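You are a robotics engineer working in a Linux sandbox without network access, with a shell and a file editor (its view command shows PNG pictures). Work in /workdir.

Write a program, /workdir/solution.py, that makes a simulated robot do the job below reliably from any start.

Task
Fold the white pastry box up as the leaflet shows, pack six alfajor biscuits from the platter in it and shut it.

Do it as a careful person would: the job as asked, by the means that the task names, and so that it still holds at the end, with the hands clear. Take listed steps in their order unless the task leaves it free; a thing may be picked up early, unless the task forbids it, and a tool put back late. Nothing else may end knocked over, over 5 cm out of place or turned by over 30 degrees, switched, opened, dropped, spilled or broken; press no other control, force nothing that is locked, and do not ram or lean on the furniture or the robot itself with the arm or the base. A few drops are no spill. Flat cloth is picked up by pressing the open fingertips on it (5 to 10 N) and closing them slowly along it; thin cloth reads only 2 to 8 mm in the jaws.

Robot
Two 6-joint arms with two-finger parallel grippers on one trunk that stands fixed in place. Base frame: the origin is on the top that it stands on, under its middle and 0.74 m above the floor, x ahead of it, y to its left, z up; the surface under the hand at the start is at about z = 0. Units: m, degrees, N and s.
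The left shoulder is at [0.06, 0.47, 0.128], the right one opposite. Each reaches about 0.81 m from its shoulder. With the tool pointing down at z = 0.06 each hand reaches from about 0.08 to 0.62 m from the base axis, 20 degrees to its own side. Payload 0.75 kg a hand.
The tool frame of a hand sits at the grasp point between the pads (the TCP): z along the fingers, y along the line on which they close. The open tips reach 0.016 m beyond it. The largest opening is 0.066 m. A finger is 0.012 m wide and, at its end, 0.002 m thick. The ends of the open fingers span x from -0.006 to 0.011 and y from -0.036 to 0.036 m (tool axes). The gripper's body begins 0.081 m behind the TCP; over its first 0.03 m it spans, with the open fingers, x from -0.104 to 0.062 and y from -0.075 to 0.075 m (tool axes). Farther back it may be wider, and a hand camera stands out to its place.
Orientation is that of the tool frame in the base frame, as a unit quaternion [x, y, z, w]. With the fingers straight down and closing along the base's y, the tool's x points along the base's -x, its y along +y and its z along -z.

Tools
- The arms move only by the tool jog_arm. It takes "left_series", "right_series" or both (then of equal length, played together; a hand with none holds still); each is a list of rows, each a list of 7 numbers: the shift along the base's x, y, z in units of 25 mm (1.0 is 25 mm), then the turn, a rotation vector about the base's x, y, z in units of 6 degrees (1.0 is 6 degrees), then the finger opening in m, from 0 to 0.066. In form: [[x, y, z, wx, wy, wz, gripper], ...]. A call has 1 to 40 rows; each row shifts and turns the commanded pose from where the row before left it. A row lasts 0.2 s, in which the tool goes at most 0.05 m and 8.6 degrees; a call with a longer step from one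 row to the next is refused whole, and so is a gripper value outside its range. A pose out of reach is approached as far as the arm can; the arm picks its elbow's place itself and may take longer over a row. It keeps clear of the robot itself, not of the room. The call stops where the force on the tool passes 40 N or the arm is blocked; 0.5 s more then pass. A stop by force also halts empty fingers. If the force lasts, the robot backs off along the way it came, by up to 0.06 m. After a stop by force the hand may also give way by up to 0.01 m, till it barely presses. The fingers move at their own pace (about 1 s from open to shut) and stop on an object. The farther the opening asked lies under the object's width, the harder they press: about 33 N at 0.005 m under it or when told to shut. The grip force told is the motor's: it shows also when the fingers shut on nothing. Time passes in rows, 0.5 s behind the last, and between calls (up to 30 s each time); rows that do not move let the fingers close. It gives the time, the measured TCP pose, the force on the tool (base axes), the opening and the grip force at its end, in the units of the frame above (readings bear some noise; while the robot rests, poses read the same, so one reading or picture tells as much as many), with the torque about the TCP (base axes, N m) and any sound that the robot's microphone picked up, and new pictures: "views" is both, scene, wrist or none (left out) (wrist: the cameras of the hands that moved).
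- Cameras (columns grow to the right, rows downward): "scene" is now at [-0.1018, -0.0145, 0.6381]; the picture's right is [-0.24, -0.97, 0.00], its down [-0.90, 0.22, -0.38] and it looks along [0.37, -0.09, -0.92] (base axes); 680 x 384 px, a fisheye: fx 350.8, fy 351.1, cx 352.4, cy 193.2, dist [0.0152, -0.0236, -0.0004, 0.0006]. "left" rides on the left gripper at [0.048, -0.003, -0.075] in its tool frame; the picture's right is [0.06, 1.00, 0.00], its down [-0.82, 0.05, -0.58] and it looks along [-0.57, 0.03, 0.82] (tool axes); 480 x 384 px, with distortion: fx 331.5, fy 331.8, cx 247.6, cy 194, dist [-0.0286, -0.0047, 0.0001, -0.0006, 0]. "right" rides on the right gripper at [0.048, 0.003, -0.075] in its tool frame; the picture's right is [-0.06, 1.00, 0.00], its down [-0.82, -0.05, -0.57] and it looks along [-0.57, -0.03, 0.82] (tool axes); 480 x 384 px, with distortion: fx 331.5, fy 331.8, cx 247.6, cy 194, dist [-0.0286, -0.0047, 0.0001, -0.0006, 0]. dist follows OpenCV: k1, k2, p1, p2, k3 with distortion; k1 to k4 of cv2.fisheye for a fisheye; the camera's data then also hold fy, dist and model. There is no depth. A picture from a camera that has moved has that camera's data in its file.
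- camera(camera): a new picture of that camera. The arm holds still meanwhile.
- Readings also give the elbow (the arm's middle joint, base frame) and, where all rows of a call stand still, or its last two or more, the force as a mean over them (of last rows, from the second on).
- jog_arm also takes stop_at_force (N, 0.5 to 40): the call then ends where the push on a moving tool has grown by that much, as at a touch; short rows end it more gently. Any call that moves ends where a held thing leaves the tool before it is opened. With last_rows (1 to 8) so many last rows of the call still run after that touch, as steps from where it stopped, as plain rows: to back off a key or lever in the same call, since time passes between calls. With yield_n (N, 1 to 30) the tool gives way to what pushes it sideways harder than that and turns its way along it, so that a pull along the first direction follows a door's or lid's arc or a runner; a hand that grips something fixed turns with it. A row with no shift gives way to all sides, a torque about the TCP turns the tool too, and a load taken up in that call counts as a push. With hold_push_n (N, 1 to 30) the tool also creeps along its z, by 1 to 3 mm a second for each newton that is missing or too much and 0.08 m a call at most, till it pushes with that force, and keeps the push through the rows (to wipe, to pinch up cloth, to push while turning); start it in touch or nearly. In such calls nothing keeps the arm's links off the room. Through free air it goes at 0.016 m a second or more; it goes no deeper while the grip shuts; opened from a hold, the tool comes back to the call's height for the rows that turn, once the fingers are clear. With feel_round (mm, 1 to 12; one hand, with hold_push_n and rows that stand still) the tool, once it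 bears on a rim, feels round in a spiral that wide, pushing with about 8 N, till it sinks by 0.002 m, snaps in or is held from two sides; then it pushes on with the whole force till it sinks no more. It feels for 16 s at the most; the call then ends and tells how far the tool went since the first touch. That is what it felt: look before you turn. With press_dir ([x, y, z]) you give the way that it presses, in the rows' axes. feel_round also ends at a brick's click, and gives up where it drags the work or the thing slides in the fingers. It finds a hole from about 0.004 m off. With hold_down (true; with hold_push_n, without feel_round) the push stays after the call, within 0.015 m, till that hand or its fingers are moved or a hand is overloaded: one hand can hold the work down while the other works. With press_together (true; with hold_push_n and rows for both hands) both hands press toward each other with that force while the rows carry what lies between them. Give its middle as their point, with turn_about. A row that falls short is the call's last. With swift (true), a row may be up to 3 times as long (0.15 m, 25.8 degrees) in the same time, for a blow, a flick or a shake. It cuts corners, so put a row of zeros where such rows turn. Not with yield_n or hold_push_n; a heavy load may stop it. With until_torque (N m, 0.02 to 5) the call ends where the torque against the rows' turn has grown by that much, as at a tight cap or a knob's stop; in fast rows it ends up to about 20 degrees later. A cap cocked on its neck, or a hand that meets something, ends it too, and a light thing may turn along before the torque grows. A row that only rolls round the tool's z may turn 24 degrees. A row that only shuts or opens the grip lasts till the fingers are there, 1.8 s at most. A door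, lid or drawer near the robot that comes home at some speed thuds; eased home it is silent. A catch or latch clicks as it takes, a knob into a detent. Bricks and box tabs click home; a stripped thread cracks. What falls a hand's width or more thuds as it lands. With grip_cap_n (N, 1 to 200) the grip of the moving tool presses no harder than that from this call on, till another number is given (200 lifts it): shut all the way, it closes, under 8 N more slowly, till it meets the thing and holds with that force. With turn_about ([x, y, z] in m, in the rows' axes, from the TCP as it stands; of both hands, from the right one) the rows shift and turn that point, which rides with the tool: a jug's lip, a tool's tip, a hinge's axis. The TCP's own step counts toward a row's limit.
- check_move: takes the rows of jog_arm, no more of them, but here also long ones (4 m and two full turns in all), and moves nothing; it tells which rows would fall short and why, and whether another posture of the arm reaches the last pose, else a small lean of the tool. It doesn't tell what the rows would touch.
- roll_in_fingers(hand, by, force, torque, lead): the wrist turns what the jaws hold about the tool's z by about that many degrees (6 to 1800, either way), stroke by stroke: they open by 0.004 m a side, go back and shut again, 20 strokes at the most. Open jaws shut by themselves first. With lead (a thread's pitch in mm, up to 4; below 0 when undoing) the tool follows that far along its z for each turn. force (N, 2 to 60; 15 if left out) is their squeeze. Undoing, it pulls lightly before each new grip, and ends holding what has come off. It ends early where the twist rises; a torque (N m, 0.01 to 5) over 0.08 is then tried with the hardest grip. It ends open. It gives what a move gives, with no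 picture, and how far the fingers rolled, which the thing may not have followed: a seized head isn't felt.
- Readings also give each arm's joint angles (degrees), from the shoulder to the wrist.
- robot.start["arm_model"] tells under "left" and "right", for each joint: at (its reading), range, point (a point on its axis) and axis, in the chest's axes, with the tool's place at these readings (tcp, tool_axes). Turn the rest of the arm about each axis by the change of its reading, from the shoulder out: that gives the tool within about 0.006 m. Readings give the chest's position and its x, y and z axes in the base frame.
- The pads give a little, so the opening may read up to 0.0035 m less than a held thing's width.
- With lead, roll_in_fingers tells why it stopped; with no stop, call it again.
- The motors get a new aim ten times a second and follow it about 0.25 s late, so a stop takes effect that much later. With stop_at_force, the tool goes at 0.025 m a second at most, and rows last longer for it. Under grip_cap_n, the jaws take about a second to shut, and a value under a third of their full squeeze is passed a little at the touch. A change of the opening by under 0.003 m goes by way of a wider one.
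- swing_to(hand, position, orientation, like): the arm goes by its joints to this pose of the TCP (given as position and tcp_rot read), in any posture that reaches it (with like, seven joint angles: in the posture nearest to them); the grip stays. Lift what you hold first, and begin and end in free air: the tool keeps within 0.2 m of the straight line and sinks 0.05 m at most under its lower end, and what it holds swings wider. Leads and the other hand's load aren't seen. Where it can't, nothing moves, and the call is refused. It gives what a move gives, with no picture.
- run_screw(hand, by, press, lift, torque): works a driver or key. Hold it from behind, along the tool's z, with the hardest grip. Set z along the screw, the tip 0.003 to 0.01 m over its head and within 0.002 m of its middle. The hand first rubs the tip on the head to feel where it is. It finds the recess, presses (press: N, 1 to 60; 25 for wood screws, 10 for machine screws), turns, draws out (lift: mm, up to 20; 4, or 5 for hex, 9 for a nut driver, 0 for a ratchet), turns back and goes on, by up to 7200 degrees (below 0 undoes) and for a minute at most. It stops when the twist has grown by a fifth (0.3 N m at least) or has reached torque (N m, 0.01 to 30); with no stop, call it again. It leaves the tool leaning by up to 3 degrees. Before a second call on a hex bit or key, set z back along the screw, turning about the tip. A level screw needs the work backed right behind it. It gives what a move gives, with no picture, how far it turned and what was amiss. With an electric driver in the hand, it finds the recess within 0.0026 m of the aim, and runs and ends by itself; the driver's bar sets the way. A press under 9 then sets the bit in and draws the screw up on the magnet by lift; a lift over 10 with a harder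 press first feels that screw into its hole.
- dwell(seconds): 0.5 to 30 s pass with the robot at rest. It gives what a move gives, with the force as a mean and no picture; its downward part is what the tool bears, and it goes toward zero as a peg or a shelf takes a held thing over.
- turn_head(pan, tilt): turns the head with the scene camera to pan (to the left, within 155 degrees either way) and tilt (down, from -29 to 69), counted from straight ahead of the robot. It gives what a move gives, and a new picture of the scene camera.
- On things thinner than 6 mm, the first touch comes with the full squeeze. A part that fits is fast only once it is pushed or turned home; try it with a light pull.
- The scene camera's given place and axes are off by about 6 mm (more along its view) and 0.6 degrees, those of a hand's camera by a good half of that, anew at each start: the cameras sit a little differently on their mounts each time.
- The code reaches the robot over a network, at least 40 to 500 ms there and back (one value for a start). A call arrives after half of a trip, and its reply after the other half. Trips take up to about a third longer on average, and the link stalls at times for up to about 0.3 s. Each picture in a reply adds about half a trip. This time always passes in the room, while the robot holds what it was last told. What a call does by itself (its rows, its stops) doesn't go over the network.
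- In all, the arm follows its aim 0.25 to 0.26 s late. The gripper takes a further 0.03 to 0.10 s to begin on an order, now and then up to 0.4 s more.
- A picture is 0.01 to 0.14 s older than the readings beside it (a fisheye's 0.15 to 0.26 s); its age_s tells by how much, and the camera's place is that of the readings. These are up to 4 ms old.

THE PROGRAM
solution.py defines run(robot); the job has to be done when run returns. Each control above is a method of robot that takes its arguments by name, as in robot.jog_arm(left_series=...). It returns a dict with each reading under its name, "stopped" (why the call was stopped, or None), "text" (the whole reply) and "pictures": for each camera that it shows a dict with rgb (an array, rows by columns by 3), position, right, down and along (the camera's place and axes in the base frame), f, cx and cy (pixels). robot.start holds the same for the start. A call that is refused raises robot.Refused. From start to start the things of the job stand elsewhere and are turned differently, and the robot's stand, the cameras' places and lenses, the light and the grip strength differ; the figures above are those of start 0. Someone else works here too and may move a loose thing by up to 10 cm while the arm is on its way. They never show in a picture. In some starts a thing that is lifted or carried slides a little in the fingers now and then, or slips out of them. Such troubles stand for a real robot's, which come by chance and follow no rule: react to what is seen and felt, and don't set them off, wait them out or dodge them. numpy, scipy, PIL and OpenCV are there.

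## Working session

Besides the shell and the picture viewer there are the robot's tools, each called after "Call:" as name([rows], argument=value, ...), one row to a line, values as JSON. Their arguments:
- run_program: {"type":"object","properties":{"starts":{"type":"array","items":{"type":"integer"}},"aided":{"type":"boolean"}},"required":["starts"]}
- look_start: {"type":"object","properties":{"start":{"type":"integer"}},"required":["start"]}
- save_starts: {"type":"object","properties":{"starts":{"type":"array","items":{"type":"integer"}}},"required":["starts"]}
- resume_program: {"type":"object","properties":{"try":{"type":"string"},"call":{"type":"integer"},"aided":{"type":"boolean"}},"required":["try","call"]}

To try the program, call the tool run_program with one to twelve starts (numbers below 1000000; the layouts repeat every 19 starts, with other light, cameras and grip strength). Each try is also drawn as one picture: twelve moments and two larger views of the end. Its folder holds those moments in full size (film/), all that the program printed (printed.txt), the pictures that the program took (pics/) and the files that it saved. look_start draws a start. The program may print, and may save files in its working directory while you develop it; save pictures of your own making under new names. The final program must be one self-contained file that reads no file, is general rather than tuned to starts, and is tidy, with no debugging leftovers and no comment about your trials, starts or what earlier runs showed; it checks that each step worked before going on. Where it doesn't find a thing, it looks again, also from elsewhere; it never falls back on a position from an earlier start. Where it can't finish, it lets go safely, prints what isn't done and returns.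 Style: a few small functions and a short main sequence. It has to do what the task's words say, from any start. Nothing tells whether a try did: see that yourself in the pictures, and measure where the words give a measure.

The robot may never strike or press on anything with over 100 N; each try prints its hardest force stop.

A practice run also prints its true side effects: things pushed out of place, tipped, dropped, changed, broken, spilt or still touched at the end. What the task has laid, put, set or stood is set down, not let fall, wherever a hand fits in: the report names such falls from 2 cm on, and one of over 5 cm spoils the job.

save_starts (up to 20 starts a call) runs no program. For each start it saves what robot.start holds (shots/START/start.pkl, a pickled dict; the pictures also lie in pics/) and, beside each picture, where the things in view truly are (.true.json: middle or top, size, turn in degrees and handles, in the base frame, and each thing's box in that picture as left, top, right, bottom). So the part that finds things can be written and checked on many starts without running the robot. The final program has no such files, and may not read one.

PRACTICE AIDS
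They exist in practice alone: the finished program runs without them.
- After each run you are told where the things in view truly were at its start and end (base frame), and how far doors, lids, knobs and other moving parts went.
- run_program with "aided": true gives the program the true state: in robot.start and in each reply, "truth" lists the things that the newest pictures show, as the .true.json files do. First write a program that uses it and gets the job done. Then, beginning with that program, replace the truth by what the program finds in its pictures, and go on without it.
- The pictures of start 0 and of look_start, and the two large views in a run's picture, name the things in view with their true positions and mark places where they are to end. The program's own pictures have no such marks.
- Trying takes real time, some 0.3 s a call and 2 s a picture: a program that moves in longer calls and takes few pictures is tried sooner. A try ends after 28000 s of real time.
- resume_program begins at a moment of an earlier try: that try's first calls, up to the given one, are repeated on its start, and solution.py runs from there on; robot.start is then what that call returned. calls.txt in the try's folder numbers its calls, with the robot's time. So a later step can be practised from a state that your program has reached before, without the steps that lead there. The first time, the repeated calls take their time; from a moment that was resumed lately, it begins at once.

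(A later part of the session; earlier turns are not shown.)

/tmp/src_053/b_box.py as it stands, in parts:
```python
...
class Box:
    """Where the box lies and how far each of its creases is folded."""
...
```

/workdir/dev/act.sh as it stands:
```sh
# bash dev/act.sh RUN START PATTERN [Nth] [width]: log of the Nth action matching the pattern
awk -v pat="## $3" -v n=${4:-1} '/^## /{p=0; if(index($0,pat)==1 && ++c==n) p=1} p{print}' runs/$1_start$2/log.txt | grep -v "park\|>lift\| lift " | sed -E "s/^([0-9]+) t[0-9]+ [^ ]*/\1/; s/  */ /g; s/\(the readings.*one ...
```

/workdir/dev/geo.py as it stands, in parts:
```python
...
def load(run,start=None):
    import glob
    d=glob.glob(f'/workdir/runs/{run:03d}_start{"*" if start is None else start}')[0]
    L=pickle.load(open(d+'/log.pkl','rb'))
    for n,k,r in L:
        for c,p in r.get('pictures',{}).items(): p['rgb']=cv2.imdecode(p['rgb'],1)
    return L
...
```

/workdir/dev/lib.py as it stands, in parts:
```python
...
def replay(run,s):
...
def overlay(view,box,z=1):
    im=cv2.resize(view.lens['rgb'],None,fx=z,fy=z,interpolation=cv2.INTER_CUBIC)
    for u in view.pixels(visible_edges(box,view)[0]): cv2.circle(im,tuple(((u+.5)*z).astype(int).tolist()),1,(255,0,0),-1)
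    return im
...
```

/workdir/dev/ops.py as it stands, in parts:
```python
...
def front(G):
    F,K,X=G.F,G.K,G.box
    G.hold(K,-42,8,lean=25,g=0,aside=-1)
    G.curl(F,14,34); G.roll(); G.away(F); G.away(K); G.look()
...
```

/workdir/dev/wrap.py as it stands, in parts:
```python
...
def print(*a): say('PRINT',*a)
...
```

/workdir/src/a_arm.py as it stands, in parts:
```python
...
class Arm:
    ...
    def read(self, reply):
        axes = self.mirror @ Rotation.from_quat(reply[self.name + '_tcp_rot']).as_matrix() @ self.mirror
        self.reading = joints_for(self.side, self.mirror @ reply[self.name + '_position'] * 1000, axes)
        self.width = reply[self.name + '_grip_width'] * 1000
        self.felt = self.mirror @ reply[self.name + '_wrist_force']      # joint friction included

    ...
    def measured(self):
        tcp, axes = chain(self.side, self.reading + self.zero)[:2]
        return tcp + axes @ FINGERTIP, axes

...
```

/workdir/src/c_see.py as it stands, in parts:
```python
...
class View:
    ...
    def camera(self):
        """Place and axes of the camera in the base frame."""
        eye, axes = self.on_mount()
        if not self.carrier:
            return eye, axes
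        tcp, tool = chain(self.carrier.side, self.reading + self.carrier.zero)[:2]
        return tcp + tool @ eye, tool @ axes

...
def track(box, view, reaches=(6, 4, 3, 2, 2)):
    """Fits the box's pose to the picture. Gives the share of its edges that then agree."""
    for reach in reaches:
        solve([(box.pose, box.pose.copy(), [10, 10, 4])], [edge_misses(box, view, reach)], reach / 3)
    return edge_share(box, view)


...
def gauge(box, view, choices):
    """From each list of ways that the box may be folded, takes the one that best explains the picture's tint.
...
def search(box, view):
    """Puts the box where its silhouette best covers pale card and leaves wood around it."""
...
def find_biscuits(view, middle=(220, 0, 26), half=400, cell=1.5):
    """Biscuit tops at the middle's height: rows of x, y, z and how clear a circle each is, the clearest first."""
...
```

```bash
cd /workdir; for s in 10 11 0; do echo "== $s"; NOE=1 bash dev/act.sh 056 $s shut_lid 1 150 | tail -n +10; NOE=1 bash dev/act.sh 056 $s shut_lid 2 150 | head -9; done; cat dev/q3.py
```

```text
== 10
324 K(236 -74 78) f(-6 -10 1) g66 | L=39
325 K(235 -67 71) f(-5 -10 2) g66 | L=52
326 K(235 -63 64) f(-6 -13 5) g66 | L=58 F=50 T=0
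327 F(223 48 124) f(-3 8 1) g44 | F=49
328 F(223 45 114) f(0 1 3) g44 K(235 -63 64) f(-2 -7 3) g66 |
329 F(224 41 107) f(-4 7 2) g44 K(235 -63 64) f(-2 -5 2) g66 | L=59 F=64
330 F(224 35 101) f(-2 8 3) g44 K(235 -63 64) f(-1 -7 2) g66 | F=79
331 F(225 32 92) f(-2 10 3) g44 K(235 -62 63) f(-5 -12 4) g66 | L=65 F=89 FBE=89 BW=87 NBE=89
332 F(224 34 80) f(1 3 4) g44 K(235 -60 60) f(-5 -10 2) g66 | L=72 F=90
333 F(224 37 68) f(-4 12 13) g44 K(235 -59 58) f(-8 -22 9) g65 | L=74 F=88 BW=86 WT=82 IW=97
334 F(224 38 61) f(-7 16 18) g44 K(234 -58 56) f(-10 -26 13) g64 | F=91 BW=87 WT=90 IW=89
335 F(221 63 73) f(4 -8 -4) g44 | L=78 F=52 FBE=90 BW=90 WT=92 FW=89 IW=88 NBE=90 B(228 -15 186)
336 K(234 -56 53) f(-5 -8 2) g66 | L=84 F=45
337 K(234 -56 50) f(-4 -13 8) g66 | L=86 F=31
338 K(234 -55 47) f(-5 -14 11) g66 | L=87 F=22 B(229 -12 186)
339 K(234 -55 47) f(0 -6 -1) g66 | L=86 F=27 FW=90
342 box (232 -13 187) moved (1.7 6.7 0.8) err (2.9 -1.7 1.0) share 0.52 BW 50/52 L 51/50
## shut_lid 0
343 F(225 47 65) f(1 -1 3) g45 | NBE=88
344 F(225 47 57) f(0 -3 19) g45 | FBE=88
345 K(263 -266 110) f(2 -1 4) g66 | 
346 K(245 -119 73) f(-5 -5 2) g66 | BW=51
347 K(249 -150 71) f(6 6 -4) g66 | 
348 K(245 -121 82) f(-2 -4 -3) g66 | 
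349 K(242 -95 86) f(-4 -7 1) g66 | L=54 BW=59
350 K(240 -78 83) f(-5 -17 7) g66 | L=59 FBE=91 BW=66 T=1 WT=91 FW=90 NBE=91
== 11
334 K(235 -72 78) f(-4 -9 2) g66 | L=41
335 K(234 -66 71) f(-4 -10 1) g66 | L=53
336 K(234 -62 64) f(-4 -18 8) g66 | L=58
337 F(222 49 125) f(-2 8 1) g44 | FBE=91 F=44 NBE=91 B(233 -16 187)
338 F(222 47 116) f(0 0 2) g44 K(234 -62 64) f(-2 -6 4) g66 | 
339 F(223 43 107) f(1 4 4) g44 K(234 -62 64) f(-2 -5 4) g66 | FBE=90 L=59 F=60 NBE=90
340 F(223 37 101) f(-2 10 3) g44 K(234 -62 64) f(-2 -6 4) g66 | F=80
341 F(224 33 92) f(-5 11 3) g44 K(234 -61 63) f(-4 -10 2) g66 | FBE=89 L=68 F=82 BW=86 NBE=89
342 F(223 36 80) f(-1 4 5) g44 K(234 -59 60) f(-5 -12 2) g66 | L=74 BW=85
343 F(223 38 68) f(-4 12 14) g44 K(234 -57 58) f(-7 -22 10) g65 | L=75 BW=86
344 F(223 39 61) f(-6 18 19) g44 K(234 -56 56) f(-8 -31 14) g64 | 
345 F(220 64 73) f(4 -8 -4) g44 | FBE=90 L=79 F=48 BW=90 NBE=90
346 K(233 -55 53) f(-4 -11 3) g66 | L=85 F=40
347 K(233 -54 50) f(-4 -13 7) g66 | L=86 F=30 B(234 -14 187)
348 K(233 -54 47) f(-5 -16 14) g66 | L=87 F=18 B(234 -11 187)
349 K(233 -54 47) f(1 1 3) g66 | L=86 F=27 B(234 -10 187)
352 box (232 -8 187) moved (2.7 9.7 0.3) err (-2.0 1.6 -0.4) share 0.54 BW 50/87 L 48/50
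## shut_lid 0
353 F(225 51 65) f(3 0 4) g44 | FBE=87 NBE=88
354 F(225 51 57) f(1 1 21) g44 | 
355 K(261 -262 110) f(1 -1 4) g66 | 
356 K(245 -118 73) f(-6 -6 2) g66 | BW=51
357 K(248 -146 71) f(5 6 -4) g66 | 
358 K(244 -117 82) f(-5 -6 1) g66 | 
359 K(241 -91 86) f(-6 -8 1) g66 | L=53 BW=62
360 K(239 -74 83) f(-3 -10 3) g66 | FBE=95 L=57 BW=70 NBE=96
== 0
335 K(231 -71 78) f(-4 -9 3) g66 | L=40
336 K(231 -64 71) f(-4 -9 3) g66 | L=51
337 K(231 -60 64) f(-4 -12 7) g66 | L=59
338 F(220 52 122) f(-3 7 1) g44 | L=58 F=48 B(235 -17 186)
339 F(221 48 113) f(2 0 3) g44 K(231 -60 64) f(-2 -7 4) g66 |
340 F(221 45 107) f(-3 9 2) g44 K(231 -60 64) f(-3 -6 3) g66 | L=59 F=58
341 F(222 39 101) f(-1 10 2) g44 K(231 -60 64) f(-3 -7 4) g66 | F=76
342 F(222 35 92) f(-3 12 2) g44 K(230 -59 63) f(-5 -12 5) g66 | FBE=89 NBE=89 BW=88 L=65 F=85
343 F(222 38 80) f(0 4 2) g44 K(230 -57 60) f(-6 -14 4) g66 | FBE=90 NBE=90 L=69 F=92
344 F(222 40 68) f(-3 10 11) g44 K(230 -56 58) f(-6 -22 10) g65 | BW=89 L=71 F=93
345 F(221 41 61) f(-5 15 17) g44 K(230 -55 56) f(-8 -28 14) g64 | IW=91 WT=88 BW=90 L=70 F=95
346 F(219 66 73) f(4 -8 -3) g44 | IW=90 WT=89 FW=89 F=93 B(236 -13 185)
347 K(230 -53 53) f(-4 -9 4) g66 | L=84 F=41
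348 K(230 -53 50) f(-4 -12 7) g66 | L=86 F=32
349 K(230 -52 47) f(-4 -15 12) g66 | BW=91 L=87 F=22 B(237 -9 186)
350 K(230 -52 47) f(-2 -6 0) g66 | BW=90 L=86 F=28
353 box (229 -5 185) moved (2.7 10.9 0.2) err (-6.7 2.8 0.2) share 0.57 BW 50/88 L 48/49
## shut_lid 0
354 F(224 54 65) f(1 -1 4) g44 | NBE=88
355 F(224 54 57) f(0 0 20) g45 | 
356 K(253 -259 110) f(1 -1 4) g66 | 
357 K(240 -116 73) f(-4 -6 2) g66 | FBE=88 BW=51
358 K(242 -143 71) f(6 6 -6) g66 | 
359 K(240 -114 82) f(-5 -6 1) g66 | 
360 K(237 -88 86) f(-5 -6 2) g66 | BW=62 L=52
361 K(235 -71 83) f(-5 -10 1) g66 | FBE=89 NBE=90 BW=69 L=57
exec(open('/workdir/dev/lib.py').read())
import sys
run=int(sys.argv[1]); ims=[]
for a in sys.argv[2:]:
    s,*cs=map(int,a.split(':'))
    for i,rig,v,n in replay(run,s):
        if i in cs:
            im=v.lens['rgb'].copy()
            if not v.carrier: im=cv2.resize(im[60:270,210:540],None,fx=1.9,fy=1.9,interpolation=cv2.INTER_CUBIC)
            im=cv2.resize(im,(627,399)) if not v.carrier else cv2.copyMakeBorder(im,0,15,0,147,0)
            cv2.putText(im,f'{s}:{i}',(5,20),0,.7,(255,255,0),2); ims.append(im)
ims+=[ims[0]*0]*(len(ims)%2)
cv2.imwrite('/workdir/view/a.png',np.vstack([np.hstack(ims[i:i+2]) for i in range(0,len(ims),2)])[...,::-1])
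```

```bash
cd /workdir; for s in 1 6 9 13; do echo "== $s"; bash dev/act.sh 056 $s square_sides 1 230; done; echo; bash dev/act.sh 056 6 square_sides 2 230; grep -h -A12 "## square_sides" runs/056_start*/log.txt | grep " box " | sed 's/.*share/share/'
```

```text
== 1
## square_sides 0
147 K(368 -128 30) e(-0.0 0.5 -1.4) f(3 2 3) g0 | 
148 F(118 -123 30) e(-0.1 0.7 0.9) f(0 -4 5) g0 | 
149 K(337 -127 40) e(2.8 -2.0 -0.1) f(13 8 -2) g0 F(149 -124 40) e(-4.7 -0.4 -1.6) f(-6 13 -1) g0 | T=2 FS=92 NS=92
150 K(354 -128 34) e(2.3 -1.0 3.2) f(-7 -8 3) g0 F(132 -123 34) e(1.4 -0.5 -0.8) f(1 -3 2) g0 | T=0 FS=74 NS=86
153 box (243 -126 180) moved (-0.0 -0.7 0.7) err (-4.0 1.1 -0.1) share 0.65 FS 78/74 NS 87/85
== 6
## square_sides 0
163 K(366 -130 30) e(0.3 -0.7 -1.2) f(3 0 4) g0 | 
164 F(117 -128 30) e(-0.8 -0.0 -1.2) f(1 -4 5) g0 | 
165 K(336 -129 40) e(2.4 -0.7 0.2) f(12 7 -1) g0 F(148 -129 40) e(-3.3 1.4 -6.9) f(-4 10 -2) g0 | FS=92 NS=92 T=1
166 K(352 -129 34) e(3.3 -0.0 3.5) f(-7 -6 3) g0 F(131 -129 34) e(1.2 1.2 -5.7) f(2 -5 1) g0 | FS=72 NS=84 T=0
169 box (242 -129 180) moved (0.0 -0.2 0.1) err (-1.0 1.1 -0.7) share 0.68 FS 75/73 NS 84/84
== 9
## square_sides 0
170 K(366 -134 30) e(0.6 -0.4 0.3) f(2 1 3) g0 | 
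171 F(116 -133 30) e(-0.9 -0.2 -1.6) f(0 -4 4) g0 | 
172 K(335 -134 40) e(1.2 -0.8 -1.5) f(13 8 -2) g0 F(147 -133 40) e(-4.8 1.9 -8.0) f(-5 11 -3) g0 | NS=92 FS=92 T=1
173 K(352 -134 34) e(-1.1 -0.7 -0.2) f(-9 -8 -0) g0 F(130 -133 34) e(0.7 3.5 -12.2) f(1 -13 1) g0 | NS=83 FS=83 T=0
176 box (242 -133 179) moved (0.6 0.6 -0.4) err (-1.5 1.2 -0.3) share 0.67 FS 87/83 NS 84/83
== 13
## square_sides 0
157 K(366 -134 30) e(-0.6 -0.1 0.3) f(3 2 4) g0 | 
158 F(117 -132 30) e(-1.9 0.3 -1.1) f(1 -4 3) g0 | 
159 K(335 -133 40) e(3.4 -2.7 -1.7) f(14 7 -3) g0 F(147 -132 40) e(-6.0 -0.8 -1.9) f(-7 18 -2) g0 | FS=92 BW=-1 T=1 NS=92
160 K(352 -134 34) e(-0.7 -1.8 -0.1) f(-9 -9 -1) g0 F(131 -132 34) e(0.3 0.2 -5.1) f(0 -7 2) g0 | FS=85 BW=-0 T=0 NS=84 NBE=88
163 box (241 -133 180) moved (0.1 -0.8 0.2) err (-4.3 -0.1 -0.8) share 0.51 FS 90/85 NS 84/84

## square_sides 1
170 K(367 -130 30) e(-0.6 -0.2 -1.6) f(1 1 3) g0 | 
171 F(117 -129 30) e(-0.1 1.0 -0.8) f(1 -4 5) g0 | 
172 K(336 -130 40) e(2.3 -2.1 -0.3) f(12 8 -3) g0 F(148 -129 40) e(-3.3 0.2 -2.4) f(-5 15 -2) g0 | FS=92 NS=92 T=1
173 K(352 -130 34) e(3.1 -0.4 3.2) f(-5 -6 4) g0 F(131 -129 34) e(0.0 -0.0 -1.5) f(1 -7 3) g0 | FS=72 NS=84 T=0
176 box (242 -130 180) moved (0.1 -0.4 0.4) err (-1.1 0.9 -0.7) share 0.65 FS 75/72 NS 84/84
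share 0.62 FS 90/84 NS 84/82
share 0.65 FS 78/74 NS 87/85
share 0.74 FS 87/84 NS 87/86
share 0.63 FS 87/84 NS 84/84
share 0.51 FS 90/85 NS 84/84
share 0.56 FS 90/84 NS 84/84
share 0.68 FS 87/84 NS 84/85
share 0.67 FS 87/84 NS 84/85
share 0.68 FS 75/73 NS 84/84
share 0.65 FS 75/72 NS 84/84
share 0.66 FS 75/73 NS 84/84
share 0.60 FS 87/83 NS 84/84
share 0.64 FS 87/84 NS 87/84
share 0.67 FS 87/83 NS 84/83
```

```bash
cd /workdir; NOE=1 bash dev/act.sh 056 15 fold_front 1 170 | tail -14; bash dev/act.sh 056 15 press_front 1 200;  bash dev/act.sh 056 15 press_front 2 200
```

```text
173 F(232 13 30) f(-5 13 3) g0 | BW=4 FW=2
174 F(232 0 48) f(0 1 -7) g0 K(333 -153 28) f(0 -3 12) g2 | BW=2 IW=8 T=2 FW=26 FS=90 WT=9 FFE=85
175 F(232 -39 65) f(4 -10 1) g54 | BW=0 IW=4 T=0 FW=81 WT=5 FFE=89 NFE=88 B(247 -142 182)
176 F(233 -84 43) f(-3 17 5) g54 | IW=16 FW=91 WT=61 FFE=110 NFE=100 B(246 -144 183)
177 F(233 -87 32) f(-4 10 4) g51 | IW=17 FW=90 WT=97 FFE=90 NFE=92 NS=90
178 F(233 -86 22) f(-4 12 6) g44 | IW=37 WT=98 NFE=91
179 F(232 -83 13) f(-4 13 3) g39 | IW=56
180 F(232 -80 6) f(-5 14 2) g33 | IW=62 FW=89 WT=97 NFE=90 B(246 -139 181)
181 F(232 -75 5) f(-1 5 3) g25 | IW=64 WT=96 B(246 -135 179)
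182 F(232 -70 5) f(6 -21 0) g18 | IW=92 FS=89 WT=77 B(245 -132 178)
183 F(232 -70 5) f(6 -19 -1) g17 | IW=95 WT=76
184 F(232 -70 5) f(6 -19 -1) g50 | IW=105 FW=90 WT=70 B(245 -134 179)
186 K(333 -153 28) f(-1 0 -6) g30 | IW=104
189 box (240 -132 179) moved (-2.5 0.5 -1.6) err (-4.5 2.0 0.3) share 0.49 FW 90/90 WT 80/70 IW 99/104
## press_front 0
190 F(242 -71 66) e(-1.7 0.9 -2.7) f(0 0 3) g0 | 
191 F(242 -71 54) e(-0.2 -0.6 1.8) f(2 -5 16) g0 | FW=89 WT=71
192 F(242 -71 54) e(-0.1 -0.4 1.6) f(5 -10 28) g0 | IW=103 WT=72
193 F(243 -12 76) e(0.4 -2.4 -0.8) f(5 -14 -1) g0 | WT=71
196 box (240 -132 179) moved (-0.4 -0.1 0.1) err (-5.0 1.9 0.4) share 0.47 FW 90/89 WT 80/71 IW 99/103
## press_front 1
197 F(241 -69 32) e(1.3 1.5 1.5) f(2 -3 4) g36 | 
198 F(241 -69 32) e(-1.4 1.5 -4.2) f(-2 5 3) g11 | IW=104 FW=90 WT=70 B(245 -131 179)
199 F(241 -69 14) e(-0.0 -0.7 4.4) f(-2 6 15) g12 | FS=88 NS=88 B(245 -133 179)
200 F(241 -69 14) e(0.4 -4.6 5.4) f(6 -18 -0) g30 | IW=80 FW=88 NFE=89 B(246 -129 179)
201 F(241 -71 66) e(0.3 -0.1 -2.0) f(2 -8 3) g13 | IW=97 T=13 FW=89 WT=74 NFE=90
202 F(241 -71 54) e(0.6 6.9 -15.9) f(0 3 3) g13 | IW=98 T=7
203 F(241 -71 54) e(-2.0 12.8 -32.1) f(2 -3 9) g12 | IW=104 T=0 FW=90 WT=70 B(181 -61 90)
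204 F(242 -12 76) e(-0.7 -0.8 -2.8) f(3 -12 -4) g9 | IW=108 T=5 WT=72
PRINT Stopped: the box is not to be seen. Not done: folding the tray, folding the lid, packing the biscuits, shutting the box.
```

```bash
cd /workdir; for s in 0 5 9 10 11 13 15 17; do echo "== $s"; bash dev/act.sh 056 $s fold_front 1 170 | tail -8 | head -6 | cut -c1-130; done; grep -c "## press_front" runs/05[3-6]_start*/log.txt | grep -v ":0"
```

```text
== 0
171 F(232 -80 13) e(0.1 1.1 -2.0) f(-4 11 3) g38 | IW=57
172 F(232 -77 6) e(0.0 -1.9 3.9) f(-2 9 5) g33 | IW=60 NFE=91 B(244 -136 181)
173 F(232 -71 5) e(0.3 -5.4 5.6) f(-3 7 6) g24 | IW=66 WT=94 FW=89 NFE=90 B(243 -132 180)
174 F(232 -66 5) e(-0.4 -2.1 6.6) f(3 -6 12) g13 | FS=89 IW=103 WT=71 NS=89 B(242 -130 179)
175 F(232 -66 5) e(-0.4 -0.8 6.3) f(4 -17 3) g9 | FS=88 IW=107 WT=74 FW=90 NS=88
176 F(232 -66 5) e(1.5 -1.5 8.8) f(3 -11 -0) g50 | IW=103 WT=76
== 5
170 F(234 -89 13) e(-0.8 0.7 -3.0) f(-3 12 2) g38 | IW=53 NFE=91
171 F(234 -86 6) e(-1.0 -0.5 -3.2) f(-4 12 2) g32 | WT=97 IW=60 NFE=90 B(238 -140 181)
172 F(234 -81 5) e(-0.4 -2.6 -1.5) f(-2 9 2) g26 | FW=89 WT=96 IW=63 B(237 -136 179)
173 F(234 -76 5) e(-0.4 0.1 -1.0) f(4 -16 -0) g14 | FS=89 WT=72 IW=102 B(237 -134 179)
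174 F(234 -76 5) e(-0.3 1.8 -0.8) f(1 -3 -0) g8 | FW=90 WT=70 IW=110
175 F(234 -76 5) e(1.6 -1.4 4.4) f(3 -12 -1) g50 | WT=77 IW=102
== 9
187 F(232 -84 13) e(-0.7 0.2 -4.1) f(-5 12 3) g39 | IW=55
188 F(232 -81 6) e(-0.6 -3.1 1.1) f(-4 11 5) g33 | NFE=91 IW=59
189 F(232 -75 5) e(-0.5 -5.4 2.6) f(-3 7 4) g25 | NFE=90 IW=64 WT=96 FW=89 B(242 -134 179)
190 F(232 -70 5) e(-0.7 -3.7 3.3) f(7 -23 3) g14 | IW=101 WT=72
191 F(232 -70 5) e(-0.8 -1.7 3.2) f(4 -15 2) g8 | IW=110 WT=70 FW=90
192 F(232 -70 5) e(1.3 -1.6 4.0) f(0 -1 -4) g50 | NS=89 FS=89 IW=102 WT=77
== 10
161 F(233 -81 13) e(-1.1 0.5 -4.4) f(-3 10 3) g38 | FFE=91 IW=54 NFE=91
162 F(233 -78 6) e(-1.6 -2.0 -0.2) f(-3 10 5) g33 | FFE=90 IW=60
163 F(233 -73 5) e(-1.4 -3.6 -2.1) f(-2 4 4) g25 | WT=96 FW=89 IW=64 NFE=90 B(239 -130 179)
164 F(233 -68 5) e(-1.2 -2.1 -1.9) f(6 -24 -1) g15 | FS=89 WT=73 IW=99 B(239 -129 178)
165 F(233 -68 5) e(-1.6 0.5 -2.1) f(4 -15 -1) g9 | WT=74 FW=90 IW=107
166 F(233 -68 5) e(0.5 -1.7 2.7) f(-1 3 -4) g50 | WT=78 IW=102
== 11
169 F(232 -84 13) e(-0.3 0.1 -2.8) f(-4 11 4) g38 | NFE=91 WT=97 IW=53
170 F(232 -80 6) e(-0.6 -1.1 -2.9) f(-2 12 3) g33 | NFE=90 IW=61
171 F(232 -75 5) e(-0.1 -4.1 -1.4) f(-4 9 3) g25 | FW=89 WT=96 IW=64 B(242 -133 179)
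172 F(232 -70 5) e(-0.1 -0.9 -0.9) f(4 -16 1) g12 | FS=89 FW=90 WT=70 IW=107
173 F(232 -70 5) e(0.2 0.9 -0.6) f(3 -10 -1) g9 | WT=72 IW=109 NS=89
174 F(232 -70 5) e(2.0 -1.1 4.2) f(1 -5 -2) g50 | FS=88 WT=75 IW=104
== 13
174 F(232 -84 13) e(-0.9 0.4 -2.6) f(-5 11 3) g38 | NFE=92 IW=51
175 F(232 -81 6) e(-1.4 -1.1 -3.3) f(-5 12 3) g32 | NFE=91 IW=59 B(242 -136 181)
176 F(232 -76 5) e(-1.0 -3.0 -1.8) f(-3 8 3) g25 | FW=89 NFE=90 WT=96 IW=64 B(242 -133 180)
177 F(232 -71 5) e(-1.1 -1.5 -1.3) f(1 -7 -2) g14 | WT=71 IW=103
178 F(232 -71 5) e(-0.8 0.8 -1.2) f(-1 2 -5) g8 | FW=90 WT=70 IW=110
179 F(232 -71 5) e(1.8 -1.4 2.6) f(5 -13 -3) g50 | FS=89 WT=77 IW=102
== 15
179 F(232 -83 13) e(-0.6 0.4 -3.5) f(-4 13 3) g39 | IW=56
180 F(232 -80 6) e(-1.0 -0.9 -3.8) f(-5 14 2) g33 | IW=62 FW=89 WT=97 NFE=90 B(246 -139 181)
181 F(232 -75 5) e(-0.5 -3.8 -2.1) f(-1 5 3) g25 | IW=64 WT=96 B(246 -135 179)
182 F(232 -70 5) e(-0.8 -1.5 -1.7) f(6 -21 0) g18 | IW=92 FS=89 WT=77 B(245 -132 178)
183 F(232 -70 5) e(-0.8 -1.0 -1.7) f(6 -19 -1) g17 | IW=95 WT=76
184 F(232 -70 5) e(1.5 -3.5 5.0) f(6 -19 -1) g50 | IW=105 FW=90 WT=70 B(245 -134 179)
== 17
170 F(237 -73 13) e(-0.2 1.0 -2.5) f(-4 12 3) g39 | NFE=92 IW=51
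171 F(237 -70 6) e(-1.7 -1.0 -2.8) f(-2 11 2) g33 | WT=97 NFE=91 IW=60
172 F(237 -65 5) e(-1.7 -2.6 -1.6) f(-2 8 2) g25 | FW=89 WT=95 NFE=90 IW=65 B(244 -121 178)
173 F(237 -60 5) e(-1.9 -0.8 -1.2) f(7 -24 1) g16 | FS=89 WT=74 IW=98 B(244 -119 177)
174 F(237 -60 5) e(-2.1 1.5 -1.3) f(2 -15 -2) g8 | FW=90 IW=106
175 F(237 -60 5) e(0.4 -3.5 6.6) f(2 -10 -1) g50 | WT=78 IW=101
runs/053_start12/log.txt:1
runs/053_start13/log.txt:3
runs/053_start14/log.txt:1
runs/053_start16/log.txt:1
runs/053_start18/log.txt:1
runs/053_start4/log.txt:1
runs/053_start8/log.txt:1
runs/056_start0/log.txt:1
runs/056_start10/log.txt:1
runs/056_start11/log.txt:1
runs/056_start13/log.txt:1
runs/056_start15/log.txt:2
runs/056_start17/log.txt:1
runs/056_start5/log.txt:1
runs/056_start6/log.txt:1
runs/056_start7/log.txt:1
runs/056_start9/log.txt:1
```

```bash
cd /workdir; NOE=1 bash dev/act.sh 053 13 fold_front 1 170 | tail -8; for n in 1 2 3; do NOE=1 bash dev/act.sh 053 13 press_front $n 150; done; NOE=1 bash dev/act.sh 053 13 fold_front 2 150 | tail -12;  ls runs | tail -30 | tr '\n' ' '; grep -h click runs/056_start*/log.txt | cut -c1-140 | head -14
```

```text
182 F(213 -97 13) f(-4 12 2) g39 | IW=51
183 F(213 -94 6) f(-3 12 2) g32 | NFE=91 IW=60
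184 F(213 -88 5) f(-3 10 2) g25 | FW=89 NFE=90 WT=96 IW=64 B(224 -146 182)
185 F(212 -83 5) f(4 -11 0) g14 | FS=89 WT=71 IW=103 B(224 -145 181)
186 F(212 -83 5) f(4 -16 -1) g9 | FW=90 WT=70 IW=110
187 F(212 -83 5) f(3 -9 -1) g50 | FS=90 T=1 IW=109 B(224 -146 182)
189 K(316 -164 28) f(0 1 -5) g30 | FS=89
192 box (218 -145 182) moved (-7.2 0.1 -0.6) err (-6.4 0.1 -0.3) share 0.51 FW 90/90 WT 80/70 IW 99/109
## press_front 0
193 F(216 -84 66) f(0 -2 4) g0 | 
194 F(216 -84 54) f(0 1 16) g0 | NS=89 IW=108
195 F(216 -84 54) f(4 -14 32) g0 | 
196 F(214 -26 76) f(4 -12 -1) g0 | 
199 box (217 -146 182) moved (-0.1 -0.5 0.0) err (-6.5 0.4 -0.3) share 0.54
## press_front 1
200 F(261 -84 66) f(-3 11 -0) g0 | 
201 F(261 -84 54) f(0 -1 15) g0 | FS=88 NS=88
202 F(261 -84 54) f(-3 10 21) g0 | 
203 F(259 -25 76) f(7 -13 0) g0 | 
206 box (218 -147 181) moved (0.5 -0.8 -0.2) err (-6.0 0.5 -0.5) share 0.57
## press_front 2
207 F(171 -87 66) f(0 -3 3) g0 | 
208 F(171 -87 54) f(1 -7 18) g0 | 
209 F(171 -87 54) f(4 -14 30) g0 | IW=107
210 F(170 -28 76) f(3 -12 0) g0 | IW=108
213 box (218 -147 181) moved (0.0 -0.2 0.0) err (-6.0 0.3 -0.5) share 0.56
049_start13 050_start13 051_start13 052_start13 053_start0 053_start1 053_start12 053_start13 053_start14 053_start16 053_start17 053_start18 053_start3 053_start4 053_start5 053_start8 054_start4 055_start4 056_start0 056_start1 056_start10 056_start11 056_start13 056_start15 056_start17 056_start2 056_start5 056_start6 056_start7 056_start9 184 t459 lock_front>press_front F(236 -69 54) e(-2.9 1.0 1.1) f(3 -11 29) g0  click, click | 
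173 t472 lock_front>press_front F(243 -69 54) e(-1.3 -0.2 0.4) f(3 -9 18) g0  click, click | WT=80 IW=99
181 t441 lock_front>press_front F(237 -72 54) e(-0.2 -0.9 1.6) f(-1 5 14) g0  click, click | FS=89 T=1 WT=81 IW=98
186 t472 lock_front>press_front F(236 -72 54) e(-1.7 -1.1 1.2) f(1 -4 18) g0  click, click | NS=89 WT=80 IW=99
182 t489 lock_front>press_front F(246 -60 54) e(-1.4 0.6 0.9) f(1 4 14) g0  click, click | WT=80 NS=89 IW=99
182 t476 lock_front>press_front F(239 -76 54) e(-1.3 -0.5 1.2) f(-1 3 14) g0  click, click | WT=81 IW=98 NS=89
213 t536 lock_front>press_front F(241 -66 54) e(-0.4 -1.1 0.9) f(4 -11 20) g0  click, click | WT=81 IW=98
187 t462 lock_front>press_front F(243 -67 54) e(-1.7 -2.0 1.3) f(1 -4 16) g0  click, click | IW=97 WT=82 NS=89
199 t483 lock_front>press_front F(243 -72 54) e(-0.4 -0.4 1.3) f(1 -1 17) g0  click, click | IW=99 WT=80
```

```bash
cd /workdir; for s in 1 6 9 0; do echo "== $s"; awk '/## square_sides/{exit} /^## /{printf "\n%s: ", $0} {for(i=1;i<=NF;i++) if($i ~ /^(FS|FBE|FFE)=/) printf "%s ", $i}' runs/056_start$s/log.txt | grep -v "drag\|carry"; done; bash dev/act.sh 056 1 "fold_side far" 1 170
```

```text
== 1

## fold_side far 0: FS=8 FS=11 FS=90 FS=156 FFE=-59 FBE=-59 FS=84 FFE=-32 FBE=-32 
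## fold_side near 0: 
## fold_ear far back 0: FS=88 FBE=62 FS=81 FBE=172 FBE=91 FBE=88 
## fold_ear near back 0: 
## fold_ear far front 0: FFE=60 FS=74 FFE=168 FS=73 FFE=87 
## fold_ear near front 0: 
== 6

## fold_side far 0: FS=1 FS=2 
## fold_side far 1: FS=33 FS=11 FS=14 FS=89 FBE=-49 FS=153 FFE=-49 FBE=-28 FS=82 FFE=-28 
## fold_side near 0: 
## fold_ear far back 0: FBE=60 FBE=172 FS=80 FBE=89 FBE=88 
## fold_ear near back 0: 
## fold_ear far front 0: FFE=60 FS=73 FFE=167 FS=72 FFE=86 FFE=85 
## fold_ear near front 0: 
== 9

## fold_side far 0: FS=26 FS=8 FS=9 FS=90 FFE=-47 FS=152 FBE=-47 FFE=-26 FS=82 FBE=-26 
## fold_side near 0: 
## fold_side near 1: 
## fold_ear far back 0: FBE=59 FS=79 FBE=172 FS=80 FBE=90 FBE=88 
## fold_ear near back 0: 
## fold_ear far front 0: FFE=59 FFE=167 FS=74 FFE=85 FS=72 
## fold_ear near front 0: 
== 0

## fold_side far 0: FS=31 FS=10 FS=13 FS=91 FFE=-53 FS=154 FBE=-53 FFE=-30 FS=83 FBE=-30 
## fold_side near 0: 
## fold_ear far back 0: FS=87 FBE=61 FS=81 FBE=172 FBE=89 FBE=88 
## fold_ear near back 0: 
## fold_ear far front 0: FFE=59 FS=80 FFE=165 FS=74 FFE=84 FS=73 
## fold_ear near front 0: 
## fold_side far 0
70 F(145 -121 10) e(-2.0 -1.8 0.9) f(1 -3 4) g30 | 
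71 F(145 -121 3) e(-2.4 -1.0 3.0) f(0 -7 17) g30 | 
72 F(145 -121 3) e(-2.7 -1.0 2.9) f(2 -18 29) g30 | 
73 K(303 -141 14) e(-0.7 1.2 0.3) f(2 2 4) g66 | 
74 K(302 -141 7) e(-0.8 0.3 0.6) f(1 1 11) g66 | 
75 K(296 -141 8) e(-0.8 0.7 0.5) f(20 6 -4) g66 | 
76 K(288 -141 34) e(-16.0 3.0 -2.1) f(4 6 0) g66 | FS=8
77 K(297 -141 40) e(0.8 -0.4 -0.3) f(-7 -8 -1) g66 | 
78 K(337 -171 4) e(1.0 0.4 0.2) f(1 2 4) g0 | 
79 K(324 -171 3) e(3.4 0.1 1.2) f(14 9 -2) g0 | FS=11
80 K(281 -171 44) e(-1.0 0.7 1.3) f(10 6 0) g0 | FS=90
81 K(240 -171 19) e(-0.8 -0.1 1.0) f(5 2 15) g0 | FS=156 FFE=-59 FBE=-59
82 K(296 -171 36) e(-0.2 -0.2 -0.8) f(-8 -7 -1) g0 | FS=84 FFE=-32 FBE=-32
85 box (189 -136 180) moved (0.1 -0.1 -0.6) err (-3.1 1.1 -0.1) share 0.82 FS 87/84 FFE -33/-32 FBE -33/-32
```

```bash
cd /workdir; cat runs/056_start2/log.txt | cut -c1-200 | head -20; cat dev/lib.py; ls shots | tr '\n' ' '; ls runs/056_start2/pics
```

```text
1 t4 begin>park F(280 280 150) e(-2.1 0.3 2.8) f(1 -1 5) g40 K(280 -370 150) e(-0.8 0.8 7.3) f(1 0 6) g40   |  B(185 -50 99) b(154 219 17) b(304 231 17) b(160 145 17) b(235 151 17) b(310 157 17) b(229
4 t9 begin>find_box>park F(280 280 150) e(0.0 0.9 -1.6) f(-1 1 3) g40 K(280 -370 150) e(0.1 0.5 0.7) f(2 -1 4) g40   | 
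6 t12 begin>find_box>park F(280 280 150) e(-0.3 0.5 -2.0) f(-1 2 1) g40 K(280 -370 150) e(-0.1 0.5 -0.6) f(0 0 4) g40   | 
8 t14 begin>find_box>park F(280 280 150) e(-1.0 -0.4 -1.8) f(-1 1 -2) g40 K(280 -370 150) e(0.1 -0.9 -1.3) f(0 0 4) g40   | 
PRINT Stopped: the box is not to be seen. Not done: squaring the blank up, folding the tray, folding the lid, packing the biscuits, shutting the box.
import sys,time,pickle,glob; sys.path.insert(0,'/workdir/dev')
import geo
for f in sorted(glob.glob('/workdir/src/[a-y]*.py')): exec(compile(open(f).read(),f,'exec'))
np.set_printoptions(suppress=True,linewidth=200,precision=2)
I=np.eye(3)
def notes(run,s): return pickle.load(open(f'/workdir/runs/{run:03d}_start{s}/notes.pkl','rb'))
def replay(run,s):
    "yields (call index, rig, view, note) for each picture taken"
    L=geo.load(run,s); N=notes(run,s); V={n[0]:n for n in N if n[1]=='view'}; rig=Rig(None,L[0][2],int(list(V.values())[-1][3]['flip']))
    for i,(n,k,r) in enumerate(L):
        if 'left_position' in r:
            for a in rig.arms: a.read(r)
        if i in V:
            arm={0:None,1:rig.front,-1:rig.back}[V[i][2]]
            yield i,rig,View(r['pictures'][k['camera']],rig.mirror,arm.mount if arm else rig.head,rig.arms,arm),V[i][3]
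def overlay(view,box,z=1):
    im=cv2.resize(view.lens['rgb'],None,fx=z,fy=z,interpolation=cv2.INTER_CUBIC)
    for u in view.pixels(visible_edges(box,view)[0]): cv2.circle(im,tuple(((u+.5)*z).astype(int).tolist()),1,(255,0,0),-1)
    return im
def dataset(*runs): return [d for r in runs for d in pickle.load(open(f'/workdir/dev/D{r}.pkl','rb'))]
def setup(d,true=False):
    p=dict(d['pic']); p['rgb']=cv2.imdecode(p['rgb'],1); n=d['note']
    v=View(p,np.diag([1.,n['flip'],1]),n['head'],[]); v.screens=d['screens']
    b=Box(d['after'] if true else n['pose']); b.angle.update({k:x for k,x in d['truth'].items() if k in PANELS} if true else n['angle']); return v,b
0 1 10 11 12 13 14 15 16 17 18 2 3 4 5 6 7 8 9 000_left.json
000_left.png
000_right.json
000_right.png
000_scene.json
000_scene.png
002_scene.json
002_scene.png
003_scene.json
003_scene.png
005_scene.json
005_scene.png
007_scene.json
007_scene.png
```

```bash
cd /workdir; awk '/## fill_beds/{p=1} p' runs/056_start13/log.txt | grep "##\| box \|packed \|PRINT\|seen" | cut -c1-220 | head -24
```

```text
## fill_beds 0
332    box (226 -30 187) moved (-4.8 3.2 -0.1) err (-4.1 1.2 -1.1) share 0.35
   packed (-55 24) (-53 -24) (52 30) (48 -21) (-6 30)
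## fill_beds 0
339    box (226 -30 187) moved (0.1 0.1 0.1) err (-4.1 1.3 -1.0) share 0.35
   packed (-55 24) (-53 -24) (52 30) (48 -21) (-6 30)
## fill_beds 0
346    box (226 -30 187) moved (-0.1 0.1 0.0) err (-4.2 1.3 -1.0) share 0.34
   packed (-55 25) (-53 -24) (52 30) (48 -21) (-6 30)
## fill_beds 0
353    box (226 -30 187) moved (0.1 -0.1 -0.0) err (-4.1 1.3 -1.0) share 0.34
   packed (-55 24) (-53 -24) (52 30) (-6 30) (48 -21)
## fill_beds 0
360    box (226 -30 187) moved (0.0 -0.0 0.0) err (-4.1 1.2 -1.0) share 0.34
   packed (-55 25) (-53 -24) (53 30) (-6 30) (48 -21)
## fill_beds 0
367    box (226 -30 187) moved (-0.1 0.1 -0.0) err (-4.2 1.3 -1.0) share 0.34
   packed (-55 24) (-53 -24) (52 30) (48 -21) (-6 30)
## fill_beds 0
374    box (226 -30 187) moved (0.2 -0.1 0.0) err (-4.0 1.3 -1.0) share 0.34
   packed (-54 24) (-53 -24) (53 30) (49 -21) (-5 30)
## fill_beds 0
381    box (226 -30 187) moved (-0.3 -0.0 0.0) err (-4.3 1.3 -1.0) share 0.34
   packed (-55 25) (-53 -24) (52 30) (48 -21) (-6 30)
```

```bash
cd /workdir; cat > dev/t1.py <<'E'
exec(open('/workdir/dev/lib.py').read())
ims=[]
for i,rig,v,n in replay(56,2):
    if i==3:
        b=Box([200,0,0]); search(b,v); print(b.pose); print(track(b,v),b.pose); ims.append(overlay(v,b))
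        b=Box([185,-50,99]); print(track(b,v),b.pose,gauge(b,v,())); ims.append(overlay(v,b))
for i,rig,v,n in replay(56,13):
    if i in(339,338):
        rig.head[:]=n['head']; b=Box(n['pose']); b.angle.update(n['angle']); print(b.angle); print(find_biscuits(v)[:8]); ims.append(v.lens['rgb'].copy()); ims.append(overlay(v,b))
cv2.imwrite('/workdir/view/a.png',np.vstack([np.hstack(ims[i:i+2]) for i in range(0,len(ims),2)])[...,::-1])
E
OMP_NUM_THREADS=1 python3 dev/t1.py; grep -o "b([^)]*)" runs/056_start13/log.txt | tr '\n' ' '
```

```text
[204. -68. 126.]
0.0703125 [199.26 -62.97 124.79]
0.7119341563786008 [178.29 -56.99  99.05] 1465.4910934775571
{'floor': 0.0, 'front wall': 90, 'wall top': 80, 'inner wall': 99, 'back wall': 36, 'lid': 6, 'flap': 48, 'far side': 90, 'far front ear': 90, 'far back ear': 87, 'far wing': 99, 'near side': 90, 'near front ear': 90, 'near back ear': 87, 'near wing': 90}
[[280.4  -47.81  26.     0.8 ]
 [273.12  -0.69  26.     0.79]
 [173.88 -65.68  26.     0.69]
 [232.54 -59.55  26.     0.67]
 [172.42 -16.16  26.     0.61]
 [235.54 128.37  26.     0.47]
 [495.43 -88.26  26.     0.24]
 [605.65 -50.33  26.     0.23]]
b(219 -205 17) b(235 -132 17) b(161 -117 17) b(146 -189 17) b(72 -173 17) b(88 -101 17) b(291 -48 37) b(290 -48 16) b(291 -47 12) b(186 -66 38) b(186 -64 17) b(184 -65 12) b(283 1 37) b(283 2 15) b(284 2 12) b(178 -14 37) b(179 -14 15) b(285 -45 12) b(180 -64 12) b(279 3 12) b(177 -14 12) b(239 -58 34) b(238 -56 13) 
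```

View /workdir/view/a.png

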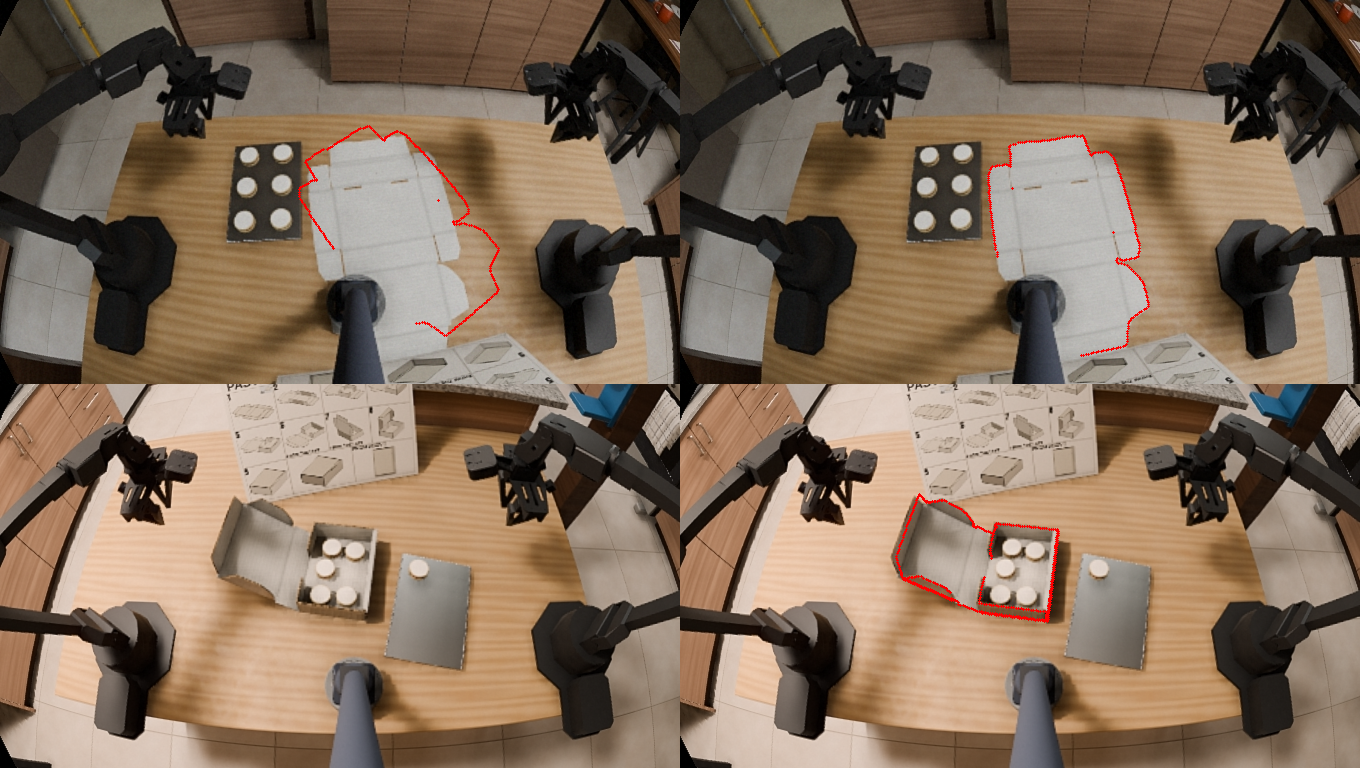

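```bash
cd /workdir; grep -l "find_biscuits" dev/*.py | tr '\n' ' '; cat dev/ds.py; python3 dev/ds.py 56; ls -la dev/D5*.pkl; cat dev/geo.py | head -30; ls runs | grep -c . ; ls runs/*/log.pkl | wc -l
```

```text
dev/fake2.py dev/fakehook.py dev/t1.py "dataset of scene pictures with the belief before them and the truth: python3 dev/ds.py RUN..."
exec(open('/workdir/dev/lib.py').read())
import re,os
_ab=lambda n:{'far wing':'FWg','near wing':'NWg'}.get(n) or ''.join(w[0] for w in n.split()).upper()
for run in map(int,sys.argv[1:]):
  D=[]
  for d in sorted(glob.glob(f'/workdir/runs/{run:03d}_start*')):
    s=int(d.split('start')[1]); L=geo.load(run,s); act={}; cur=''
    for l in open(d+'/log.txt'):
        if l.startswith('##'): cur=l[3:].strip()
        elif ' box (' in l: act[int(l.split()[0])]=(cur,[float(x) for x in re.search(r'box \((.*?)\)',l)[1].split()]); cur=''
    for i,rig,v,n in replay(run,s):
        if v.carrier or i not in act or i<8: continue
        T=dict(n['truth']); t={x['name'][17:]:x for x in L[i][2].get('truth',[]) if x['name'].startswith('white')}
        if 'lid' in t and 'back wall' not in t: T['back wall']=np.degrees(np.arcsin(np.clip((t['lid']['pivot'][2]-.0015)/.05,-1,1)))
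        p=dict(v.lens); p['rgb']=cv2.imencode('.png',p['rgb'])[1]
        D.append(dict(run=run,s=s,i=i,act=act[i][0],after=np.array(act[i][1]),pic=p,screens=v.screens,note=n,truth=T))
  pickle.dump(D,open(f'/workdir/dev/D{run}.pkl','wb')); print(run,len(D))
56 288
-rw-r--r-- 1 agent agent 101883845 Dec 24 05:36 dev/D53.pkl
-rw-r--r-- 1 agent agent   1261964 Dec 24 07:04 dev/D54.pkl
-rw-r--r-- 1 agent agent   1254312 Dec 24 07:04 dev/D55.pkl
-rw-r--r-- 1 agent agent 113811253 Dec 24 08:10 dev/D56.pkl
import numpy as np, cv2, pickle, json
def project(cam,P):
    P=np.asarray(P,float); d=P-np.asarray(cam['position'])
    x,y,z=d@np.asarray(cam['right']),d@np.asarray(cam['down']),d@np.asarray(cam['along'])
    k=cam['dist']
    if cam['model']=='fisheye':
        r=np.hypot(x,y)+1e-12; t=np.arctan2(r,z); s=t*(1+k[0]*t**2+k[1]*t**4+k[2]*t**6+k[3]*t**8)/r
        a,b=x*s,y*s
    else:
        x=x/z;y=y/z; r2=x*x+y*y; s=1+k[0]*r2+k[1]*r2**2+k[4]*r2**3
        a=x*s+2*k[2]*x*y+k[3]*(r2+2*x*x); b=y*s+k[2]*(r2+2*y*y)+2*k[3]*x*y
    return np.stack([cam['f']*a+cam['cx'],cam['fy']*b+cam['cy']],-1)
def truth(s):
    T={}
    for c in ('scene','left','right'):
        for x in json.load(open(f'shots/{s}/pics/000_{c}.true.json'))['things']: T[x['name']]=x
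    return T
def load(run,start=None):
    import glob
    d=glob.glob(f'/workdir/runs/{run:03d}_start{"*" if start is None else start}')[0]
    L=pickle.load(open(d+'/log.pkl','rb'))
    for n,k,r in L:
        for c,p in r.get('pictures',{}).items(): p['rgb']=cv2.imdecode(p['rgb'],1)
    return L
def sheet(ims,cols,path='view/a.png',scale=1,rgb=True):
    ims=[cv2.resize(i,None,fx=scale,fy=scale,interpolation=cv2.INTER_AREA if scale<1 else cv2.INTER_CUBIC) for i in ims]
    h=max(i.shape[0] for i in ims); w=max(i.shape[1] for i in ims)
    ims=[cv2.copyMakeBorder(i,0,h-i.shape[0],0,w-i.shape[1],cv2.BORDER_CONSTANT) for i in ims]
    while len(ims)%cols: ims.append(ims[0]*0)
    o=np.vstack([np.hstack(ims[i:i+cols]) for i in range(0,len(ims),cols)])
92
88
```

Call:
save_starts(starts=[1007,1008,1009,1010,1011,1012,1013,1014,1015,1016,1017,1018,1019,1020,1021,1022,1023,1024,1025,1026])

```text
shots/1007: start.pkl, pics/000_scene.true.json, pics/000_right.true.json, pics/000_left.true.json
shots/1008: start.pkl, pics/000_scene.true.json, pics/000_right.true.json, pics/000_left.true.json
shots/1009: start.pkl, pics/000_scene.true.json, pics/000_right.true.json, pics/000_left.true.json
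shots/1010: start.pkl, pics/000_scene.true.json, pics/000_right.true.json, pics/000_left.true.json
shots/1011: start.pkl, pics/000_scene.true.json, pics/000_right.true.json, pics/000_left.true.json
shots/1012: start.pkl, pics/000_scene.true.json, pics/000_right.true.json, pics/000_left.true.json
shots/1013: start.pkl, pics/000_scene.true.json, pics/000_right.true.json, pics/000_left.true.json
shots/1014: start.pkl, pics/000_scene.true.json, pics/000_right.true.json, pics/000_left.true.json
shots/1015: start.pkl, pics/000_scene.true.json, pics/000_right.true.json, pics/000_left.true.json
shots/1016: start.pkl, pics/000_scene.true.json, pics/000_right.true.json, pics/000_left.true.json
shots/1017: start.pkl, pics/000_scene.true.json, pics/000_right.true.json, pics/000_left.true.json
shots/1018: start.pkl, pics/000_scene.true.json, pics/000_right.true.json, pics/000_left.true.json
shots/1019: start.pkl, pics/000_scene.true.json, pics/000_right.true.json, pics/000_left.true.json
shots/1020: start.pkl, pics/000_scene.true.json, pics/000_right.true.json, pics/000_left.true.json
shots/1021: start.pkl, pics/000_scene.true.json, pics/000_right.true.json, pics/000_left.true.json
shots/1022: start.pkl, pics/000_scene.true.json, pics/000_right.true.json, pics/000_left.true.json
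shots/1023: start.pkl, pics/000_scene.true.json, pics/000_right.true.json, pics/000_left.true.json
shots/1024: start.pkl, pics/000_scene.true.json, pics/000_right.true.json, pics/000_left.true.json
shots/1025: start.pkl, pics/000_scene.true.json, pics/000_right.true.json, pics/000_left.true.json
shots/1026: start.pkl, pics/000_scene.true.json, pics/000_right.true.json, pics/000_left.true.json
```

```bash
cd /workdir; cat > dev/bis_ds.py <<'E'
exec(open('/workdir/dev/lib.py').read())
B=[]
for run in (53,56):
  for d in sorted(glob.glob(f'/workdir/runs/{run:03d}_start*')):
    s=int(d.split('start')[1]); L=geo.load(run,s); last=None; k=0
    for i,rig,v,n in replay(run,s):
        T=np.array([x['centre'] for x in L[i][2].get('truth',[]) if x['name'].startswith('alfajor')]).reshape(-1,3)*[1000,1000*n['flip'],1000]
        if not v.carrier:
            k+=1
            if last is not None and len(last)==len(T) and abs(last-T).max()<3 and k%10: continue
            last=T
        elif n['angle']['back wall']<20: continue
        p=dict(v.lens); p['rgb']=cv2.imencode('.png',p['rgb'])[1]
        if v.carrier: v.correction[:]=n['mount'][0]; v.carrier.zero[:]=n['zero'][0]
        else: v.correction[:]=n['head']
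        eye,axes=v.camera()
        B.append(dict(run=run,s=s,i=i,pic=p,screens=v.screens,note=n,T=T,hand=bool(v.carrier),eye=eye,axes=axes,tip=rig.front.measured()[0]))
pickle.dump(B,open('/workdir/dev/B.pkl','wb')); print(len(B),sum(b['hand'] for b in B))
E
OMP_NUM_THREADS=1 python3 dev/bis_ds.py
```

```text
244 114
```

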